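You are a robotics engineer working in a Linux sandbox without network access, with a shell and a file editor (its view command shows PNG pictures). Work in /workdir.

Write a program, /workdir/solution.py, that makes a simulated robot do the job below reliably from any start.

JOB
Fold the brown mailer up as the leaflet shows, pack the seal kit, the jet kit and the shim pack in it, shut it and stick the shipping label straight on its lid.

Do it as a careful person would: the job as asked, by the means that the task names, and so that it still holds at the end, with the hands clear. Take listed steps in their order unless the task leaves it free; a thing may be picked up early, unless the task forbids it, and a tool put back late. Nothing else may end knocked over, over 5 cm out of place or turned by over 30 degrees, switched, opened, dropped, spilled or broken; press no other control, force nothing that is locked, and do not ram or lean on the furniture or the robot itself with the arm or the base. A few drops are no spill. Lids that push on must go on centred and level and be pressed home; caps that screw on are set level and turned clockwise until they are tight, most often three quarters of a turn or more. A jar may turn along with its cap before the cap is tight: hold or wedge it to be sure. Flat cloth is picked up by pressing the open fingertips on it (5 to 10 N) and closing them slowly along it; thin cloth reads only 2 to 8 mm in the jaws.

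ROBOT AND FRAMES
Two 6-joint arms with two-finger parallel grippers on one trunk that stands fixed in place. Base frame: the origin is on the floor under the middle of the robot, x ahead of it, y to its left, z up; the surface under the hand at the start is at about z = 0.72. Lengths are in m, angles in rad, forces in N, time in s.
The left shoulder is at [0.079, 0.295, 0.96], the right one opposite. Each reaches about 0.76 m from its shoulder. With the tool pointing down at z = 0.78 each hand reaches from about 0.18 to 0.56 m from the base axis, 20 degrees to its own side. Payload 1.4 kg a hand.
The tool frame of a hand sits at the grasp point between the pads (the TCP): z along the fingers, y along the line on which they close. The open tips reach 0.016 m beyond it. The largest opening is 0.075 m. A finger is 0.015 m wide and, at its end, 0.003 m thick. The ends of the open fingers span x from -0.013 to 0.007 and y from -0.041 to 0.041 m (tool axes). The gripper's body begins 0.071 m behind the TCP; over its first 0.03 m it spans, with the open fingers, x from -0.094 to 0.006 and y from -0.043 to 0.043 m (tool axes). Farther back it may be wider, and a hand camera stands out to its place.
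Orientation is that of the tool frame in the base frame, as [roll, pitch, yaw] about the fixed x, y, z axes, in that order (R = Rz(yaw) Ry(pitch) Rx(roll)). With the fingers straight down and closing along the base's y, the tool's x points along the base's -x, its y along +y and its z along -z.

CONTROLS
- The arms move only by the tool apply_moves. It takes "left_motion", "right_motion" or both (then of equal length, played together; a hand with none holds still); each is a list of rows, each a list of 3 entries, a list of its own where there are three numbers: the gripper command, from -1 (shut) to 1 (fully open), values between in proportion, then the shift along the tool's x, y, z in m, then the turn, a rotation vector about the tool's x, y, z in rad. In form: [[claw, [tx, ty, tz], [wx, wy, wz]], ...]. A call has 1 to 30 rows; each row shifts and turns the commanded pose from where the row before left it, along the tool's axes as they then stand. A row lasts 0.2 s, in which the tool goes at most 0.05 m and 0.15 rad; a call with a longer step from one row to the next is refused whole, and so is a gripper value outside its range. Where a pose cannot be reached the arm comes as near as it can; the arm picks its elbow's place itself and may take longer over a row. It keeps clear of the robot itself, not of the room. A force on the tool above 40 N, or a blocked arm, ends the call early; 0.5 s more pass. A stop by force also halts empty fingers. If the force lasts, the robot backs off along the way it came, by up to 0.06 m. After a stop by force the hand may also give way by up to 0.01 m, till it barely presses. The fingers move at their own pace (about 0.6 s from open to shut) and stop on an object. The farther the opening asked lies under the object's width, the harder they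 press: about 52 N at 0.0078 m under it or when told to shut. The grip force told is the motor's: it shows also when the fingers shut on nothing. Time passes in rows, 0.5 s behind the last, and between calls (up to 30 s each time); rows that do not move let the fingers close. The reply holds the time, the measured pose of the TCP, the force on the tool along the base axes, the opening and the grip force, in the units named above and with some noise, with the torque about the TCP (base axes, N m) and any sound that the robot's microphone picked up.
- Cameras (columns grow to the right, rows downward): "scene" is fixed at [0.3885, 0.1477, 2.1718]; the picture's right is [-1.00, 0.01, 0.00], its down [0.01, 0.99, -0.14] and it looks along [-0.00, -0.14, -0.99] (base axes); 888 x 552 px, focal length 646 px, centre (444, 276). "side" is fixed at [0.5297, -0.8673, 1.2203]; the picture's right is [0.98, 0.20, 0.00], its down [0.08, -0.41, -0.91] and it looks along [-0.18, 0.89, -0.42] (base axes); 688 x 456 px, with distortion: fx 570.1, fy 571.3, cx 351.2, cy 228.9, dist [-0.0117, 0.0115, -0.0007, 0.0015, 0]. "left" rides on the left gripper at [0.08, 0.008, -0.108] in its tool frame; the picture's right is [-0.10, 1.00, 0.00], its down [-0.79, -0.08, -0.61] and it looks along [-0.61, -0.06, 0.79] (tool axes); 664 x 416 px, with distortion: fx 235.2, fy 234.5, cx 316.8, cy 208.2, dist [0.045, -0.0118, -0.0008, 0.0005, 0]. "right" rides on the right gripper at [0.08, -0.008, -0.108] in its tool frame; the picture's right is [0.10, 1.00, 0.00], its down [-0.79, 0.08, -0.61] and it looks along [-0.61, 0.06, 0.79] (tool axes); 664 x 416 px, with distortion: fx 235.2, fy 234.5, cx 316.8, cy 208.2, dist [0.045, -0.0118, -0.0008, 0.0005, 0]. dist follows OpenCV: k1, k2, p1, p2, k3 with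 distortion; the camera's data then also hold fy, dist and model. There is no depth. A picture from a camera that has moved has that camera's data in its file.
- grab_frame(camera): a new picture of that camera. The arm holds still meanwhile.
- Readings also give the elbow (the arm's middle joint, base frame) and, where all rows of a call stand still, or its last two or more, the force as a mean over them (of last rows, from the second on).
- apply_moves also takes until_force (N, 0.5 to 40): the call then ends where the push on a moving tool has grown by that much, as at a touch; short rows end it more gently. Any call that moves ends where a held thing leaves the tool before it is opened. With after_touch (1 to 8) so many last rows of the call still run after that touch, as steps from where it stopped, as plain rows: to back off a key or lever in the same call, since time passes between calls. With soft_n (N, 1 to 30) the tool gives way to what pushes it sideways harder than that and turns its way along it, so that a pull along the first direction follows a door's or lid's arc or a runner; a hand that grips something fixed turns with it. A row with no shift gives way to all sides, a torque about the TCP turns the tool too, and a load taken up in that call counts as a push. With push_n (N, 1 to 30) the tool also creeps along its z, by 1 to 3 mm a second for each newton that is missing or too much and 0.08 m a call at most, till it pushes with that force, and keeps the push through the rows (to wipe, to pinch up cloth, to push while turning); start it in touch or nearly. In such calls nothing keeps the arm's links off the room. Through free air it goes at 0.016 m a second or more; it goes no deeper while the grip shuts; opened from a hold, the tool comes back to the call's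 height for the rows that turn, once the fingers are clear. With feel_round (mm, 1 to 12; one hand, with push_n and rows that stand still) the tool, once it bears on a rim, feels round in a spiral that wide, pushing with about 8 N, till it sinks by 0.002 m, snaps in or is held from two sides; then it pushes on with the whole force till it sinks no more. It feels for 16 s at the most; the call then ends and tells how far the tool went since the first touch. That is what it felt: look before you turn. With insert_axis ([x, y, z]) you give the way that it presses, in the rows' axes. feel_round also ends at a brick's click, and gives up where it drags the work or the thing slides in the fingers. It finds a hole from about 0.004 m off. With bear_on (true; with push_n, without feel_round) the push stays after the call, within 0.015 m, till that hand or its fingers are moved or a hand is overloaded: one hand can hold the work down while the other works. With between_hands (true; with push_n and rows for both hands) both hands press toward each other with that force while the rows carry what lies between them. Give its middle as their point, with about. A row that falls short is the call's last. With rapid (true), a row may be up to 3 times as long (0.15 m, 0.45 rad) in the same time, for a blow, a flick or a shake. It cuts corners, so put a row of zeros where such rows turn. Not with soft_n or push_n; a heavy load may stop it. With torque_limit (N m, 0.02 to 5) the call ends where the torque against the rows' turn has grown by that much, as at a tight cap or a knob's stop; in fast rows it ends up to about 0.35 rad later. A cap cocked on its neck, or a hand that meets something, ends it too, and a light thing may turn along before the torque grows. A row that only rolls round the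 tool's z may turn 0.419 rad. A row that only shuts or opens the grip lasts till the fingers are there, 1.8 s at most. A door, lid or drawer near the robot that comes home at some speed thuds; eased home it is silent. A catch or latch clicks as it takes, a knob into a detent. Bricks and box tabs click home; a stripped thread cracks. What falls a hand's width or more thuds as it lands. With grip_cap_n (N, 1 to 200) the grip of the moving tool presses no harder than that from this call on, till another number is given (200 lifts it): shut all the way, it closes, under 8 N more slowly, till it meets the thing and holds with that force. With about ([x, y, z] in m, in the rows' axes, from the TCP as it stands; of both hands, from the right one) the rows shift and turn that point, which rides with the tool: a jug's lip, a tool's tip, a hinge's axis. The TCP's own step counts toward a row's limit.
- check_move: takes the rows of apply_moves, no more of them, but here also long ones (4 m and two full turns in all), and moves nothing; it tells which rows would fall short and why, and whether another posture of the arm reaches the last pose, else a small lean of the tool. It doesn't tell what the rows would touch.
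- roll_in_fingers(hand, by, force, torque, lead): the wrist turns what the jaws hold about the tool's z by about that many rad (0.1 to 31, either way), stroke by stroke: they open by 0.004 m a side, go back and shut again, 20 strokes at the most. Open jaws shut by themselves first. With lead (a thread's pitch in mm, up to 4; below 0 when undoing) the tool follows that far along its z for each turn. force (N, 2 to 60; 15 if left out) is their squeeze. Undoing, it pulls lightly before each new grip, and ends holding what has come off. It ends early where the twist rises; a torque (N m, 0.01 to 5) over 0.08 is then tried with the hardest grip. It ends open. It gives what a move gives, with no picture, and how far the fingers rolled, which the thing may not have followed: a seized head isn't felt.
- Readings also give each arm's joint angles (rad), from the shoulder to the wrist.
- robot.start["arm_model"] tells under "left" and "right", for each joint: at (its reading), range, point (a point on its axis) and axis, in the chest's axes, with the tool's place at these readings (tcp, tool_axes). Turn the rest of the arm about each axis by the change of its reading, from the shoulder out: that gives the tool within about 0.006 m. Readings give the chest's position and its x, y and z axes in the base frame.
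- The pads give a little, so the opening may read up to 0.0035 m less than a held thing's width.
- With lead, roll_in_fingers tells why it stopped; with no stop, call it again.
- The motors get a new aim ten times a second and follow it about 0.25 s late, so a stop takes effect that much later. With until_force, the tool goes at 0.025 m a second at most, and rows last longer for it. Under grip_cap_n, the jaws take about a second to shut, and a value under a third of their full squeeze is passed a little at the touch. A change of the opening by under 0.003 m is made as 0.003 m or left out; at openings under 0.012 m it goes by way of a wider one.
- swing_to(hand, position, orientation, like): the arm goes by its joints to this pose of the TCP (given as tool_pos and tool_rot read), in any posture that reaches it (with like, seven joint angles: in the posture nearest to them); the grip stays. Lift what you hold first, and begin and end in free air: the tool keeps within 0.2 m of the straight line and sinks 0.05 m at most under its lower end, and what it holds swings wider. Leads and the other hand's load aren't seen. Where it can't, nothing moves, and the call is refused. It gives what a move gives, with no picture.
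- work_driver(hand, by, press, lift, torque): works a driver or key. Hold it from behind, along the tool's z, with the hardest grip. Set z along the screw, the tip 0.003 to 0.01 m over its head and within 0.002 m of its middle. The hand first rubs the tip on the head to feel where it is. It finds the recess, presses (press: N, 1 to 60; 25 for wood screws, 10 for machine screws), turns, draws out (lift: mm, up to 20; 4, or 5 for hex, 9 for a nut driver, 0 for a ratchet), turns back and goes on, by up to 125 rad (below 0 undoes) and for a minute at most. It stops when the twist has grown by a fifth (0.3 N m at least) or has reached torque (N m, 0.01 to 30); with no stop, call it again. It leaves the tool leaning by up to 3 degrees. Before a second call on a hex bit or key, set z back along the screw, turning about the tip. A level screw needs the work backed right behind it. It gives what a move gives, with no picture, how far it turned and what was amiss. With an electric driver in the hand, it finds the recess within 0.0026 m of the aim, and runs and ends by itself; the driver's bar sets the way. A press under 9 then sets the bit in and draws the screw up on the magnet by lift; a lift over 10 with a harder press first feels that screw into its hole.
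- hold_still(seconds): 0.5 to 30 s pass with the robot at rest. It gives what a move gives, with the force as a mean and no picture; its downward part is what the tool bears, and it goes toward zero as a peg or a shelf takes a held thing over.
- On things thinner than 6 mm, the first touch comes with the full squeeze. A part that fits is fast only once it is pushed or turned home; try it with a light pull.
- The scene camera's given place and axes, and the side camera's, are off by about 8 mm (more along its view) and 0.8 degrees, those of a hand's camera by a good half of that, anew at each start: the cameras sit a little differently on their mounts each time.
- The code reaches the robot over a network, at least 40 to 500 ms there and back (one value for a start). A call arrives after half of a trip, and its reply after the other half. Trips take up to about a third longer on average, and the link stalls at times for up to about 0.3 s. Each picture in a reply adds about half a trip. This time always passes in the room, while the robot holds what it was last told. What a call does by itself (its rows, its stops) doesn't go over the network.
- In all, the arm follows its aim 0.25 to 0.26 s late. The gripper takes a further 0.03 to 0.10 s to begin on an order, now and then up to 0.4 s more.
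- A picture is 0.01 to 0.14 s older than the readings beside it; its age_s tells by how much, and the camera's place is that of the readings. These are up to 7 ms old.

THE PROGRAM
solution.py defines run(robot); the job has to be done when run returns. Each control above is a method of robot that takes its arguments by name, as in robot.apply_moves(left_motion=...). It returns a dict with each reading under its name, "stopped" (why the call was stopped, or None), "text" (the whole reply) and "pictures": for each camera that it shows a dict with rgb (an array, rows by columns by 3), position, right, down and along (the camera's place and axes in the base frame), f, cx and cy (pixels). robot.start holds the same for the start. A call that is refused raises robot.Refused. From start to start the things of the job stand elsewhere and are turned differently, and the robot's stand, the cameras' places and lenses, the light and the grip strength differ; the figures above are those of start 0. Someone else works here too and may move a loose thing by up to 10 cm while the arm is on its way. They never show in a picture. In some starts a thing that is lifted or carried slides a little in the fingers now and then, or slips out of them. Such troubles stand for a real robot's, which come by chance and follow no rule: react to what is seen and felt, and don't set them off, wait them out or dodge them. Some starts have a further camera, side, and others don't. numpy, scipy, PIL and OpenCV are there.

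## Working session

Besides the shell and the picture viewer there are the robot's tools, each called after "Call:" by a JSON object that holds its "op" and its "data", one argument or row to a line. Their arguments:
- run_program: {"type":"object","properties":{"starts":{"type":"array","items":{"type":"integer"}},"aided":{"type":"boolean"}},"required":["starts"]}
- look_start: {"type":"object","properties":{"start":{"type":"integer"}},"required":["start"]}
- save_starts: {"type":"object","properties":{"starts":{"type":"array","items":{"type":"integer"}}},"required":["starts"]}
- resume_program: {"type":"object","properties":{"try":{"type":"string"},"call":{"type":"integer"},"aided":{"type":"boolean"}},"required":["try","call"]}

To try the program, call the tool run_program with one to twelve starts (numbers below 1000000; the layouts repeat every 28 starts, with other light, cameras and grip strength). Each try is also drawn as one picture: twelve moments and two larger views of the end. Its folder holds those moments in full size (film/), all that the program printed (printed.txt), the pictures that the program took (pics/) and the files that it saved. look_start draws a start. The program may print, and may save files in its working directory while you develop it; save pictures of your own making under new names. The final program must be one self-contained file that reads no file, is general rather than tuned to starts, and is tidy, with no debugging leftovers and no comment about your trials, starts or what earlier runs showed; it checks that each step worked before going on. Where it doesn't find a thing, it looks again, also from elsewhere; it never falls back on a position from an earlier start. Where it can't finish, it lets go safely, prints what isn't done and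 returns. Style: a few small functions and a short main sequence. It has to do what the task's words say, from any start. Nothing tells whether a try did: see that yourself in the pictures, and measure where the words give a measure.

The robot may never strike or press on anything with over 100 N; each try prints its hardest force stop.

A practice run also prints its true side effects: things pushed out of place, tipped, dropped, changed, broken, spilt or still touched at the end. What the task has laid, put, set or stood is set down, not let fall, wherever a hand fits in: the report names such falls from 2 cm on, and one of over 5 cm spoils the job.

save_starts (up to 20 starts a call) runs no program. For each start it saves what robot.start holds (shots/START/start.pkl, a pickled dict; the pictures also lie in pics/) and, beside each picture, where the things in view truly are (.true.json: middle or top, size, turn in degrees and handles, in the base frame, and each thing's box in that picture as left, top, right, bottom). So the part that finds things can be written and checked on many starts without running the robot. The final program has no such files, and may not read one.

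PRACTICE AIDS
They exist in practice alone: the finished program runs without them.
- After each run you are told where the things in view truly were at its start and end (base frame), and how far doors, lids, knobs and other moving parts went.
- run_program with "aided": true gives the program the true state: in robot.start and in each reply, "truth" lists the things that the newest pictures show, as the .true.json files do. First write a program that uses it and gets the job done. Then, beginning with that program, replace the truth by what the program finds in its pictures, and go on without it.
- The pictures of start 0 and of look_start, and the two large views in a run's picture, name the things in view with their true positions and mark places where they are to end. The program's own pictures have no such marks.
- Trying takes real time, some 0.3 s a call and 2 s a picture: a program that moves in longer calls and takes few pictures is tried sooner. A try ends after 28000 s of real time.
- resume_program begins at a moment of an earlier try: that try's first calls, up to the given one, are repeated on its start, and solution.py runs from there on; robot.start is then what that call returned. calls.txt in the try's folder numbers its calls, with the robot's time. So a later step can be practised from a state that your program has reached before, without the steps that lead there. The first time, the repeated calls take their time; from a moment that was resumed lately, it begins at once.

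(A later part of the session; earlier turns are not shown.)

```bash
cd /workdir; wc -l src/*; ls dev
```

```text
  170 src/a_geo.py
  128 src/b_arm.py
  162 src/c_see.py
   90 src/d_find.py
  136 src/e_bot.py
  173 src/f_prepare.py
  340 src/g_fold.py
  263 src/h_finish.py
 1462 total
base0.py
build
card.py
ed.py
harness.py
lg
lib1.py
lib2.py
main.py
mk
mock.py
mock2.py
mockall
sm
steps.py
```

```bash
cd /workdir; cat src/a_geo.py src/b_arm.py
```

```text
"""Fold a mailer from its flat blank, pack three kits in it, shut it and label it.

Places on the mailer are given in its own frame: u to the right, v to the back (the lid's side),
z up from the table. A side s is +1 (right) or -1 (left). Angles are in degrees.
"""
from dataclasses import dataclass, replace

import cv2
import numpy as np
from scipy.spatial.transform import Rotation

TABLE = .72
TIP = .016                                  # the fingertips lie this far beyond the TCP
OPEN = .075
STIFFNESS = np.array([80, 80, 80, 10, 10, 10.])   # of the joints, N m / rad
SAG = np.radians([0, .068, .09, .26, .65, 0])     # of the links, which the motors do not read, rad / N m
WEIGHTS = np.array([14.4, 9.6, 4.6, 3.9, 6.9])    # of the links from the upper arm out, N
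JOINTS = [0, 1, 3, 4, 5, 6]                 # the readings that belong to real joints
HAND = {1: 'right', -1: 'left'}
U, V, Z = np.eye(3)
DOWN = np.diag([-1., 1, -1])
WORLD = (0, 0, 0)
SQUARE = -90                                # the mailer's yaw when its front faces the robot


class GiveUp(Exception):
    """A step cannot be done."""


class Upset(Exception):
    """A move was cut short or a grip missed: back off, look and try again."""


# ---------------------------------------------------------------- geometry

def sin(a):
    return np.sin(np.radians(a))


def cos(a):
    return np.cos(np.radians(a))


def wrap(a, period=360):
    return (a + period / 2) % period - period / 2


def turn(vector):
    return cv2.Rodrigues(np.array(vector, float))[0]


def turn_vector(R):
    return Rotation.from_matrix(R).as_rotvec()


def rx(a):
    return turn(U * np.radians(a))


def ry(a):
    return turn(V * np.radians(a))


def rz(a):
    return turn(Z * np.radians(a))


def frame(pose):
    """Origin and axes of a pose (x, y, yaw) on the table."""
    return np.array([pose[0], pose[1], TABLE]), rz(pose[2])


def place(points, pose):
    origin, axes = frame(pose)
    return origin + np.asarray(points) @ axes.T


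def rectangle(u0, u1, v0, v1, z=0.):
    return np.array([(u0, v0, z), (u1, v0, z), (u1, v1, z), (u0, v1, z)])


def shoulder(s):
    return np.array([.06, -s * .3])


def across(s, out=0, front=0):
    """The jaws close along u and the hand's back points along v. It leans out to its own side and to the front."""
    return ry(s * out) @ rx(front) @ rz(90) @ DOWN


def along(s, out=0, front=0, yaw=0):
    """The jaws close along v and the hand's back points to the middle, less yaw."""
    return rx(front) @ ry(s * out) @ rz(90 + s * (90 - yaw)) @ DOWN


def heading(direction, lean, tilt=0):
    """The hand's back and its fingers' lean point in that direction; tilt leans it to the right of that."""
    return rz(direction - 90) @ across(1, tilt, lean)


def level(pitch):
    """The fingers point along x, this far below the level, one above the other."""
    return ry(pitch - 90) @ rz(90) @ DOWN


# ---------------------------------------------------------------- the blank

def make_panels():
    """name: (parent, direction across the crease, place of the crease, outline on the flat blank)"""
    def whole(half):
        return half + [(-u, v) for u, v in half[::-1]]
    panels = {
        'base': (None, U, 0, whole([(.1035, -.0615), (.1035, .0615)])),
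        'front wall': ('base', -V, .0615, whole([(.1, -.1325), (.1, -.0615)])),
        'back wall': ('base', V, .0615, whole([(.1, .0615), (.1, .1326)])),
        'lid': ('back wall', V, .1326, whole([(.0915, .1326), (.0915, .2515)])),
        'tuck': ('lid', V, .2515,
                 whole([(.0873, .2515), (.0873, .298), (.085, .307), (.079, .3135), (.069, .316)]))}
    ear = [(.1, .0645), (.158, .0645), (.158, .116), (.134, .13), (.1, .13)]
    inner = [(.2505, .0195), (.2535, .022), (.2535, .043), (.2505, .0455), (.2505, .056), (.181, .0595)]
    wing = [(.0915, .1345), (.11, .1405), (.125, .15), (.141, .167), (.154, .187), (.154, .223), (.0915, .2435)]
    for s, side in HAND.items():
        for name, parent, crease, outline in [
                ('front ear', 'front wall', .1, [(u, -v) for u, v in ear[::-1]]),
                ('back ear', 'back wall', .1, ear),
                ('outer wall', 'base', .1035, rectangle(.1035, .1743, -.0625, .0625)[:, :2]),
                ('wall top', side + ' outer wall', .1743, rectangle(.1743, .181, -.0595, .0595)[:, :2]),
                ('inner wall', side + ' wall top', .181, [(u, -v) for u, v in inner[::-1]] + inner),
                ('wing', 'lid', .0915, wing)]:
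            panels[f'{side} {name}'] = (parent, s * U, crease, [(s * u, v) for u, v in outline][::s])
    return {name: (*p[:3], np.array([(u, v, 0) for u, v in p[3]])) for name, p in panels.items()}


PANELS = make_panels()
HALF = .00135                               # half the card's thickness
LID_TOP = .0725


def panel_frames(folds):
    """Turn and shift of each panel, in the mailer's frame, with the creases at these angles."""
    frames = {'base': (np.eye(3), Z * HALF)}
    for name, (parent, out, crease, _) in list(PANELS.items())[1:]:
        R, t = frames[parent]
        T = turn(np.radians(folds.get(name, 0)) * np.array([out[1], -out[0], 0]))
        frames[name] = R @ T, t + R @ (out - T @ out) * crease
    return frames


def on_panel(name, folds, u, v, z=0):
    R, t = panel_frames(folds)[name]
    return t + R @ [u, v, z]


def outlines(folds):
    return [t + PANELS[name][3] @ R.T for name, (R, t) in panel_frames(folds).items()]


def make_rim():
    """Points along the panels' edges: panel number, place, direction."""
    rim = []
    for i, (*_, outline) in enumerate(PANELS.values()):
        for a, b in zip(outline, np.roll(outline, -1, 0)):
            length = np.linalg.norm(b - a)
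            rim += [(i, a + (b - a) * d / length, (b - a) / length) for d in np.arange(.004, length - .003, .006)]
    return [np.array(column) for column in zip(*rim)]


RIM_PANEL, RIM_POINT, RIM_WAY = make_rim()


# ---------------------------------------------------------------- arms

@dataclass
class Way:
    """A waypoint of the fingertips, and the force with which the tool is to push there."""
    tip: np.ndarray
    R: np.ndarray
    gap: float
    force: np.ndarray
    contact: np.ndarray     # where that force acts: from the fingertips, in the tool's axes
    rows: int               # the least number of rows on the way there
    pace: float             # the longest step of a row

    def seen_from(self, pose):
        origin, axes = frame(pose)
        return replace(self, tip=origin + axes @ self.tip, R=axes @ self.R, force=axes @ self.force)

    def shifted(self, shift, **changes):
        return replace(self, tip=self.tip + shift, **changes)


def at(tip, R, gap=OPEN, finger=None, force=(0, 0, 0), rows=1, pace=.035, grip=None, palm=0):
    """A waypoint. With finger (a direction), tip places the finger on that side; grip overrides the gap told."""
    y = 0 if finger is None else np.sign(R[:, 1] @ finger) * gap / 2
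    return Way(np.array(tip, float) - R[:, 1] * y, R, gap if grip is None else grip, np.array(force, float),
               np.array([0, y, -palm]), rows, pace)


class Arm:
    """Kinematics of one arm, and what it was last told."""

    def __init__(self, start, name):
        model, chest = start['arm_model'][name], np.array(start['chest position'])
        self.name = name
        self.zero = np.array(model['at'])[JOINTS]
        self.range = np.array(model['range'])[JOINTS] + [.03, -.03]
        self.points = np.array(model['point'])[JOINTS] + chest
        self.axes = np.array(model['axis'])[JOINTS]
        self.axes /= np.linalg.norm(self.axes, axis=1)[:, None]
        self.tcp = np.array(model['tcp']) + chest
        self.tool = Rotation.from_matrix(np.array(model['tool_axes']).T).as_matrix()
        self.offset = np.zeros(6)           # true joint angles less their readings, without the sag
        self.shift = np.zeros(3)            # true place of the shoulder less the model's
        self.gap = OPEN
        self.reset(start)

    def reset(self, reply):
        self.q = self.told = self.read(reply)
        self.force, self.contact = np.zeros(3), np.zeros(3)

    def read(self, reply):
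        return np.array(reply[self.name + '_joint angles'])[JOINTS]

    def chain(self, q):
        """The TCP, the tool's axes, and a point and the axis of each joint."""
        R, t, points, axes = np.eye(3), np.zeros(3), [], []
        for point, axis, angle in zip(self.points, self.axes, q - self.zero):
            points.append(R @ point + t)
            axes.append(R @ axis)
            T = turn(axis * angle)
            t, R = t + R @ (point - T @ point), R @ T
        return R @ self.tcp + t, R @ self.tool, np.array(points), np.array(axes)

    def sag(self, q):
        p, R, points, axes = self.chain(q)
        middles = np.vstack([(points[1:4] + points[2:5]) / 2, points[5], p + R @ [-.03, 0, -.09]])
        levers = np.einsum('jki,ji->jk', middles - points[:, None], np.cross(-Z, axes))
        return SAG * (np.triu(levers, -1) @ WEIGHTS)

    def tip(self, q):
        """Where the point between the fingertips truly is at these readings, and the tool's axes."""
        p, R = self.chain(q + self.offset + self.sag(q))[:2]
        return p + self.shift + R[:, 2] * TIP, R

    def solve(self, tip, R, q):
        """The readings near q that put the fingertips at this pose; None if it is out of reach."""
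        for i in range(40):
            if i % 4 == 0:
                bend = self.offset + self.sag(q)
            p, R0, points, axes = self.chain(q + bend)
            error = np.r_[tip - R[:, 2] * TIP - self.shift - p, .3 * turn_vector(R @ R0.T)]
            if np.linalg.norm(error) < 1e-4:
                break
            J = np.vstack([np.cross(axes, p - points).T, .3 * axes.T])
            step = J.T @ np.linalg.solve(J @ J.T + 1e-4 * np.eye(6), error)
            q = np.clip(q + step * min(1, .4 / np.abs(step).max()), *self.range.T)
        return q if np.linalg.norm(error) < .004 else None

    def loaded(self, q, force, contact):
        """The command that makes the soft joints, standing at q, push with this force at that point of the tool."""
        p, R, points, axes = self.chain(q + self.offset)
        return q + np.cross(axes, p + R @ (contact + TIP * Z) - points) @ force / STIFFNESS

    def plan(self, ways):
        """Rows of (posture, command, gap, force, contact) that lead through these waypoints."""
        q, told, force, contact, plan = self.q, self.told, self.force, self.contact, []
        tip, R = self.tip(q)
        for way in ways:
            twist = turn_vector(R.T @ way.R)
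            n = int(np.ceil(max(way.rows, np.linalg.norm(way.tip - tip) / way.pace, np.linalg.norm(twist) / .13,
                                np.linalg.norm((way.force - force) * [1, 1, .4]) / 4)))
            for share in np.arange(1, n + 1) / n:
                q = self.solve(tip + (way.tip - tip) * share, R @ turn(twist * share), q)
                if q is None:
                    raise Upset(f'the {self.name} hand cannot reach')
                load = force + (way.force - force) * share, contact + (way.contact - contact) * share
                command = self.loaded(q, *load)
                shift, spin = self.step(told, command)
                m = int(max(np.linalg.norm(shift) / .046, np.linalg.norm(spin) / .14)) + 1
                plan += [(q, told + (command - told) * j / m, way.gap, *load) for j in range(1, m + 1)]
                told = command
            tip, R, force, contact = way.tip, way.R, way.force, way.contact
        return plan

    def step(self, q0, q1):
        (p0, R0), (p1, R1) = self.chain(q0)[:2], self.chain(q1)[:2]
        return R0.T @ (p1 - p0), turn_vector(R0.T @ R1)

    def rows(self, plan):
        """The plan as rows for apply_moves; from here on the arm counts as told so."""
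        rows = []
        for row in plan:
            shift, spin = self.step(self.told, row[1])
            self.q, self.told, self.gap, self.force, self.contact = row
            rows.append([float(2 * self.gap / OPEN - 1), shift.tolist(), spin.tolist()])
        return rows
```

```bash
cd /workdir; cat src/c_see.py src/d_find.py src/e_bot.py
```

```text
# ---------------------------------------------------------------- seeing

class View:
    """A picture, freed of distortion, with its camera. A hand's camera is placed by its arm's readings."""

    def __init__(self, picture, name, arm=None, q=None):
        self.name, self.arm = name, arm
        self.lens = np.array([[picture['f'], 0, picture['cx'] - .5],
                              [0, picture.get('fy', picture['f']), picture['cy'] - .5], [0, 0, 1]])
        rgb = np.ascontiguousarray(picture['rgb'])
        if 'dist' in picture:
            rgb = cv2.undistort(rgb, self.lens, np.array(picture['dist']))
        self.rgb = cv2.GaussianBlur(rgb.astype(np.float32), (0, 0), .6)
        self.tint = np.log((self.rgb[..., 0] + 10) / (self.rgb[..., 1] + 10))
        self.card = np.clip((self.tint - .04) / .05, 0, 1) - np.clip((-.08 - self.tint) / .08, 0, 1)
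        self.p = np.array(picture['position'])
        self.R = np.array([picture[k] for k in ('right', 'down', 'along')]).T
        if arm:
            p, R = arm.chain(q)[:2]
            self.p, self.R, self.q = R.T @ (self.p - p) - TIP * Z, R.T @ self.R, q + arm.sag(q)

    def aim(self, state):
        """Set the camera's true pose from the corrections in state."""
        fix = corrections(state, self.name)
        T = turn(np.radians(fix[3:6]))
        if self.arm:
            p, R = self.arm.chain(self.q + np.radians(fix[6:12]))[:2]
            self.eye, self.axes = fix[:3] + p + R @ (TIP * Z + T @ (self.p + fix[12:])), R @ T @ self.R
        else:
            self.eye, self.axes = fix[:3] + self.p, T @ self.R
        return self

    def rays(self, pixels):
        return np.c_[pixels, np.ones(len(pixels))] @ np.linalg.inv(self.lens).T @ self.axes.T

    def project(self, points):
        d = (points - self.eye) @ self.axes
        return np.clip(d[..., :2] / np.maximum(d[..., 2:], .005), -9, 9) * self.lens[[0, 1], [0, 1]] + self.lens[:2, 2]

    def mask(self, polygons):
        return fill(self.tint.shape, [self.project(polygon) for polygon in polygons])


def corrections(state, name):
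    """Of a camera: shift (3) and turn (3); of a hand's also its arm's joint offsets (6) and its mount's shift (3)."""
    return np.array([state.get((name, i), 0) for i in range(15)])


def fill(shape, polygons):
    mask = np.zeros(shape, np.float32)
    for polygon in polygons:
        cv2.fillPoly(mask, [np.round(polygon * 16).astype(np.int32)], 1, cv2.LINE_8, 4)
    return mask


def sample(image, pixels):
    return cv2.remap(image, pixels.astype(np.float32), None, cv2.INTER_LINEAR)


def search(view, image, polygons, pose, span, yaws, cell=.004, height=0., border=0):
    """The pose within span of this one at which the polygons cover the most of image, and their mean cover.

    With a border (in cells), what lies in that band around them counts against the pose.
    """
    def flat(points):
        return (view.eye + (points - view.eye) * (view.eye[2] - TABLE - height) / (view.eye[2] - points[:, 2:]))[:, :2]
    shapes = [[(flat(place(p, (*pose[:2], yaw))) - pose[:2]) / cell for p in polygons] for yaw in yaws]
    r, n = int(max(np.abs(p).max() for shape in shapes for p in shape)) + border + 2, int(span / cell)
    steps = np.arange(-r - n, r + n + 1) * cell
    grid = np.stack(np.broadcast_arrays(pose[0] + steps, pose[1] + steps[:, None], TABLE + height), -1)
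    top, best = sample(image, view.project(grid)), (-np.inf,)
    for yaw, shape in zip(yaws, shapes):
        mask = fill((2 * r + 1,) * 2, [p + r for p in shape])
        disc = cv2.getStructuringElement(cv2.MORPH_ELLIPSE, (2 * border + 1,) * 2)
        _, score, _, (i, j) = cv2.minMaxLoc(cv2.matchTemplate(top, 2 * mask - cv2.dilate(mask, disc), cv2.TM_CCORR))
        best = max(best, (score, score / mask.sum(), pose[0] + (i - n) * cell, pose[1] + (j - n) * cell, yaw))
    return np.array(best[2:]), best[1]


def mount_shift(views):
    """How far a hand's camera sits from its nominal place, told by where its pictures show the open fingertips."""
    view, apexes, pixels = views[0], np.array([(.0053, -.0397, 0), (.0053, .0397, 0)]), []
    view.eye, view.axes = view.p, view.R
    for column, row in np.round(view.project(apexes)).astype(int):
        light = np.max([v.rgb[row - 24:row + 28, column - 24:column + 25, 1] for v in views], 0)
        low, high = np.percentile(light, [3, 60])
        dark = np.clip(1.5 - 2 * (light - low) / (high - low), 0, 1)
        width = dark.sum(1)
        above = np.flatnonzero(width[:-5] < 2)
        if not len(above) or width[above[-1] + 1] < 2:
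            return np.zeros(3)
        i = above[-1]
        pixels.append((column - 24 + np.average(np.arange(49), weights=dark[i + 1:i + 5].sum(0)),
                       row - 24 + i + (2 - width[i]) / (width[i + 1] - width[i])))
    across = np.vstack([np.cross(ray, np.eye(3)) for ray in view.rays(np.array(pixels))])
    return np.linalg.lstsq(across, (across * np.repeat(apexes - view.p, 3, 0)).sum(1), rcond=None)[0]


def pose_of(state):
    return np.array([state['x'], state['y'], state['yaw']])


def rim_points(state, shift=0):
    R, t = map(np.array, zip(*panel_frames(state).values()))
    return place(np.einsum('nij,nj->ni', R[RIM_PANEL], RIM_POINT + shift) + t[RIM_PANEL], pose_of(state))


def silhouette(view, state):
    return view.mask([place(outline, pose_of(state)) for outline in outlines(state)])


def edges(view, state, reach):
    """Where the picture shows the mailer's silhouette against the green table, within reach pixels of the model.

    Gives the numbers of the rim points found, their normals in the picture and their places along them.
    """
    a = view.aim(state).project(rim_points(state))
    way, out, up = (view.project(rim_points(state, shift)) - a
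                    for shift in (RIM_WAY * .001, np.cross(RIM_WAY, Z) * .001, Z * HALF))
    normal = way[:, ::-1] * [1, -1] / (np.linalg.norm(way, axis=1)[:, None] + 1e-9)
    normal *= np.sign((normal * out).sum(1))[:, None]
    edge = a + normal * np.abs((normal * up).sum(1))[:, None]
    free = sample(silhouette(view, state), (edge + normal * 2.5)[:, None])[:, 0] < .1
    steps = np.arange(-reach - 4, reach + 4.1, .5)
    tint = sample(view.tint, edge[:, None] + normal[:, None] * steps[:, None])
    windows = np.lib.stride_tricks.sliding_window_view(tint, 17, 1)
    inside, outside = windows[..., :5].mean(-1), windows[..., -5:].mean(-1)
    drop = windows[..., 6:8].mean(-1) - windows[..., 9:11].mean(-1)
    drop = np.where((inside > .06) & (outside < -.12), drop / (1 + .5 * np.abs(steps[8:-8]) / reach), 0)
    i = np.flatnonzero(free & (drop.max(1) > .05))
    j = drop[i].argmax(1)
    share = np.clip((windows[i, j, 4:13] - outside[i, j, None]) / (inside - outside)[i, j, None], 0, 1)
    return i, normal[i], (a[i] * normal[i]).sum(1) + steps[j + 4] + (share.sum(1) - .5) / 2


def fit(views, state, spread, reaches):
    """Adjust the entries of state named in spread (their likely errors) till the model's edges lie on the pictures'.

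    Gives the new state and how many edge points agree with it in each view.
    """
    keys, sigma, first, x = list(spread), np.array(list(spread.values())), dict(state), np.zeros(len(spread))

    def moved(x):
        return {**first, **{key: first.get(key, 0) + change for key, change in zip(keys, x * sigma)}}

    def misses(x):
        state = moved(x)
        points = rim_points(state)
        return [(view.aim(state).project(points[i]) * normal).sum(1) - seen for view, (i, normal, seen) in zip(views, found)]

    for reach in reaches:
        found = [edges(view, moved(x), reach) for view in views]
        miss = np.concatenate(misses(x))
        J = np.array([np.concatenate(misses(x + step * .01)) - miss for step in np.eye(len(x))]).T / .01
        change = np.zeros(len(x))
        for width in np.array([.6, .4, .25, .2, .2]) * reach:
            weighted = J.T / (1 + ((miss + J @ change) / width) ** 2) / 6
            change = -np.linalg.solve(weighted @ J + np.eye(len(x)), weighted @ miss + x)
        x = x + change
    return moved(x), [int((np.abs(miss) < 1.5).sum()) for miss in misses(x)]


# ---------------------------------------------------------------- the other things

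def block(length, width, z0, z1, v=0.):
    """The top and the sides of a block whose length lies along its own x."""
    low, top = (rectangle(-length / 2, length / 2, v - width / 2, v + width / 2, z) for z in (z0, z1))
    return [top] + [np.array([low[i - 1], low[i], top[i], top[i - 1]]) for i in range(4)]


KITS = {'seal kit': (.09, .052), 'jet kit': (.085, .05), 'shim pack': (.075, .045)}     # length, width
KIT_HEIGHT, PLANK, RAIL = .016, .012, .059
BOARD = block(.24, .13, 0, PLANK) + block(.24, .012, 0, .028, RAIL)
FEEDER = rectangle(-.022, .097, -.06, .06)  # seen from the label, whose x points into the feeder
FEEDER_TOP = .075


def colour(view, thing):
    """How much each pixel looks like that thing, from 0 to 1."""
    green_blue = np.log((view.rgb[..., 1] + 10) / (view.rgb[..., 2] + 10))
    light = view.rgb.min(-1) / np.median(view.rgb[..., 1][view.tint < -.12])
    return np.clip({'jet kit': (view.tint - .45) * 5, 'seal kit': (-.4 - view.tint) * 7,
                    'shim pack': np.minimum(green_blue - view.tint - .45, view.tint + .2) * 5,
                    'label': np.minimum((light - 1.15) * 4, (.32 - np.abs(green_blue)) * 10)}[thing], 0, 1)


def locate(view, image, polygons, near, span, yaws, height, border=2):
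    """A coarse and then a fine search. Gives the pose and its mean cover."""
    pose, _ = search(view, image, polygons, near, span, yaws, .004, height, border)
    return search(view, image, polygons, pose, .008, pose[2] + np.arange(-6, 6.1), .001, height, 2 * border)


def find_kit(view, kit, near, span, floor=PLANK):
    shape = block(*KITS[kit], floor, floor + KIT_HEIGHT)
    pose, cover = locate(view, colour(view, kit), shape, near, span, np.arange(-90, 90, 6), floor + KIT_HEIGHT)
    return pose if cover > .3 else None


def find_board(view, near, span):
    wood = np.where(colour(view, 'seal kit') > .5, 1, view.card)
    pose, cover = locate(view, wood, BOARD, near, span, near[2] + np.arange(-40, 41, 4), PLANK)
    return pose if cover > .55 else None


def board_under_kits(view):
    """The kits lie in a row on the board; seen from the jet kit towards the seal kit, the rail is on the left."""
    kits = [find_kit(view, kit, (.5, .3, 0), .3) for kit in KITS]
    if any(kit is None for kit in kits):
        return None
    row = kits[0] - kits[1]
    return find_board(view, np.array([*np.median(kits, 0)[:2], np.degrees(np.arctan2(row[1], row[0]))]), .08)


def find_label(view, near, span, height=FEEDER_TOP):
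    shape = [rectangle(-.045, .045, -.03, .03, height)]
    pose, cover = locate(view, colour(view, 'label'), shape, near, span, np.arange(-90, 90, 6), height, 4)
    return pose if cover > .5 else None


def table_outline(views):
    """The convex outline of the green top."""
    grid = np.stack(np.broadcast_arrays(np.arange(.05, .8, .005), np.arange(-.9, .9, .005)[:, None], TABLE), -1)
    green = np.max([sample(view.tint, view.project(grid)) < -.14 for view in views], 0).astype(np.uint8)
    _, parts, stats, _ = cv2.connectedComponentsWithStats(cv2.morphologyEx(green, cv2.MORPH_OPEN, np.ones((5, 5))))
    return cv2.convexHull(grid[(parts > 0) & (stats[parts, cv2.CC_STAT_AREA] > 600)][:, :2].astype(np.float32))


def rim_of(outline, pose):
    return place(np.linspace(outline, np.roll(outline, 1, 0), 7).reshape(-1, 3), pose).T[:2]


def feeder_side(label):
    """The y up to which the feeder is in the way of the folding."""
    x, y = rim_of(FEEDER, label)
    return (y - np.maximum(x - .5, 0)).max()


def parking(board, line, table):
    """The nearest pose at which the board is on the table, clear of the folding, and has its kits within reach."""
    def fault(pose):
        x, y = rim_of(BOARD[0], pose)
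        kits = place([(u, -.01, 0) for u in (-.08, 0, .08)], pose)[:, :2] - shoulder(-1)
        radius = np.linalg.norm(kits, axis=1)
        reach = .475 + .1 * np.abs(kits @ [-sin(pose[2]), cos(pose[2])]) / radius
        inset = min(cv2.pointPolygonTest(table, corner[:2], True) for corner in place(BOARD[0], pose))
        return np.maximum([np.minimum(line + .31 - y, .5 - x).max(), (line + .2 - y).max(), (radius - reach).max(),
                           .2 + .1 * abs(sin(pose[2])) - kits[:, 0].min(), -.02 - inset,
                           (x.max() - .61) * (pose != board).any()], 0).sum()
    moves = np.mgrid[-.22:.07:.02, -.04:.25:.02, -60:61:15].reshape(3, -1).T.round(3)
    return board + min(moves, key=lambda move: 20 * fault(board + move) + np.linalg.norm(move * [1, 1, .002]))


# ---------------------------------------------------------------- the robot

POSE_SPREAD = {'x': .02, 'y': .02, 'yaw': 4}


def spread_of(name, sigmas):
    return {(name, i): sigma for i, sigma in enumerate(sigmas)}


def angles(name, low, high):
    return [{name: angle} for angle in range(low, high + 1, 5)]


class Bot:
    """The robot, and what it knows: state holds the mailer's pose, its creases' angles and the cameras' corrections."""

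    def __init__(self, robot):
        self.robot, self.reply = robot, robot.start
        self.arms = {s: Arm(robot.start, name) for s, name in HAND.items()}
        self.state = {'x': .33, 'y': 0, 'yaw': SQUARE, **dict.fromkeys(PANELS, 0)}
        self.things = {}                    # the poses of the board, the kits and the label
        self.table = self.line = self.board_home = None

    @property
    def pose(self):
        return pose_of(self.state)

    def go(self, ways, poses=(), **options):
        """Move the hands through their waypoints together. These are in the mailer's frame, or in the hand's of poses."""
        plans = {s: self.arms[s].plan([way.seen_from(dict(poses).get(s, self.pose)) for way in ways[s]]) for s in ways}
        n = max(map(len, plans.values()))
        plans = {s: plan + plan[-1:] * (n - len(plan)) for s, plan in plans.items()}
        for i in range(0, n, 30):
            rows = {HAND[s] + '_motion': self.arms[s].rows(plan[i:i + 30]) for s, plan in plans.items()}
            self.reply = self.robot.apply_moves(**rows, **options)
            if self.reply['stopped'] or 'short' in self.reply['text']:
                for arm in self.arms.values():
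                    arm.reset(self.reply)
                raise Upset(self.reply['stopped'] or 'a move fell short')

    def move(self, s, ways, pose=None, cap=None):
        """Move one hand; cap limits its squeeze from here on."""
        self.go({s: ways}, {} if pose is None else {s: pose}, **({'grip_cap_n': cap} if cap else {}))

    def reaches(self, s, way):
        way = way.seen_from(self.pose)
        return self.arms[s].solve(way.tip, way.R, self.arms[s].q) is not None

    def can(self, s, ways, pose):
        """Whether the hand could go through these waypoints."""
        arm = self.arms[s]
        try:
            plan = arm.plan([way.seen_from(pose) for way in ways])
        except Upset:
            return False
        commands = [arm.told] + [row[1] for row in plan[::-(len(plan) // 30 + 1)][::-1]]
        rows = [[2 * arm.gap / OPEN - 1] + [part.tolist() for part in arm.step(*pair)] for pair in zip(commands, commands[1:])]
        return 'short' not in self.robot.check_move(**{HAND[s] + '_motion': rows})['text']

    def width(self, s):
        return self.reply[HAND[s] + '_grip_width']

    def here(self, s, shift=(0, 0, 0), pose=None, **options):
        """A waypoint where the hand was last sent, without its push."""
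        arm, (origin, axes) = self.arms[s], frame(self.pose if pose is None else pose)
        tip, R = arm.tip(arm.q)
        return at(axes.T @ (tip - origin) + shift, axes.T @ R, **{'gap': arm.gap, **options})

    def rise(self, s, z=.14, pose=None):
        """Waypoints that ease the hand's push and lift it to at least this height."""
        here = self.here(s, pose=pose, rows=2)
        return [here] * bool(self.arms[s].force.any()) + [here.shifted(Z * max(z - here.tip[2], 0), rows=1)]

    def back_off(self):
        """Let go of everything and lift both hands."""
        for s in HAND:
            gap = min(max(self.width(s) + .012, .025), OPEN)
            try:
                self.move(s, [self.here(s, rows=3), self.here(s, gap=gap, rows=3), self.here(s, .03 * Z, gap=gap, pace=.015)], cap=200)
                self.move(s, self.rise(s, .17))
            except Upset:
                pass

    def view(self, s=None):
        """A new picture from that hand's camera, or from the scene camera."""
        name, arm = HAND.get(s, 'scene'), self.arms.get(s)
        picture = self.robot.grab_frame(camera=name)['pictures'][name]
        return View(picture, name, arm, arm and arm.read(self.reply)).aim(self.state)

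    def stand_back(self, sides, x, y, z=.17):
        """Take these hands to where their cameras see that place from either side."""
        spots = {s: at((np.clip(x, .31, .43), np.clip(y - s * .22, -.33, .33), z), rz(SQUARE) @ along(s, 35, 0, 10), .05) for s in sides}
        self.go({s: self.rise(s, .15, WORLD) + [spot, replace(spot, rows=2)] for s, spot in spots.items()}, dict.fromkeys(sides, WORLD))

    def look(self, *choices, sides=(1, -1)):
        """Stand back and measure the mailer's pose, and the creases in choices (each a list of ways they may stand)."""
        for ahead, z, span in (0, .17, .12), (-.03, .22, .25):
            self.stand_back(sides, self.state['x'] + ahead, self.state['y'], z)
            state = track([self.view()] + [self.view(s) for s in sides], self.state, choices, span)
            if state:
                self.state = state
                return
        raise GiveUp('the mailer is not to be seen')

    def until(self, done, act, choices, what, tries=3):
        """Act and look, till the look shows that it is done."""
        for _ in range(tries):
            if done():
                return
            try:
                act()
            except Upset:
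                self.back_off()
            self.look(*choices)
        if not done():
            raise GiveUp(what)


def track(views, state, choices, span):
    """The state that fits these pictures, the first of them the scene camera's; None if the mailer isn't in them."""
    pose = pose_of(state)
    pose, cover = search(views[0], views[0].card, outlines(state), pose, span, pose[2] + np.arange(-30, 31, 3), border=3)
    loose = {key: sigma for view in views for key, sigma in spread_of(view.name, [.0007] * 3 + [.15] * 3).items()}
    new, _ = fit(views, {**state, **dict(zip(POSE_SPREAD, pose))}, POSE_SPREAD, (12, 8, 5))
    for choice in choices:
        new = max(({**new, **folds} for folds in choice), key=lambda guess: likeness(views, guess, state))
    creases = {name: 8 for choice in choices for name in choice[0]}
    new, agreeing = fit(views, new, {**POSE_SPREAD, **loose, **creases}, (8, 5, 3, 3))
    return {key: state[key] if key in loose else new[key] for key in state} if cover > .25 and sum(agreeing) > 40 else None


def likeness(views, state, expected):
    """How much card, less how much table, the model's silhouettes cover; a near tie goes to what was expected."""
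    return sum((view.card * silhouette(view, state)).sum() for view in views) - .3 * sum(abs(state[k] - expected[k]) for k in PANELS)
```

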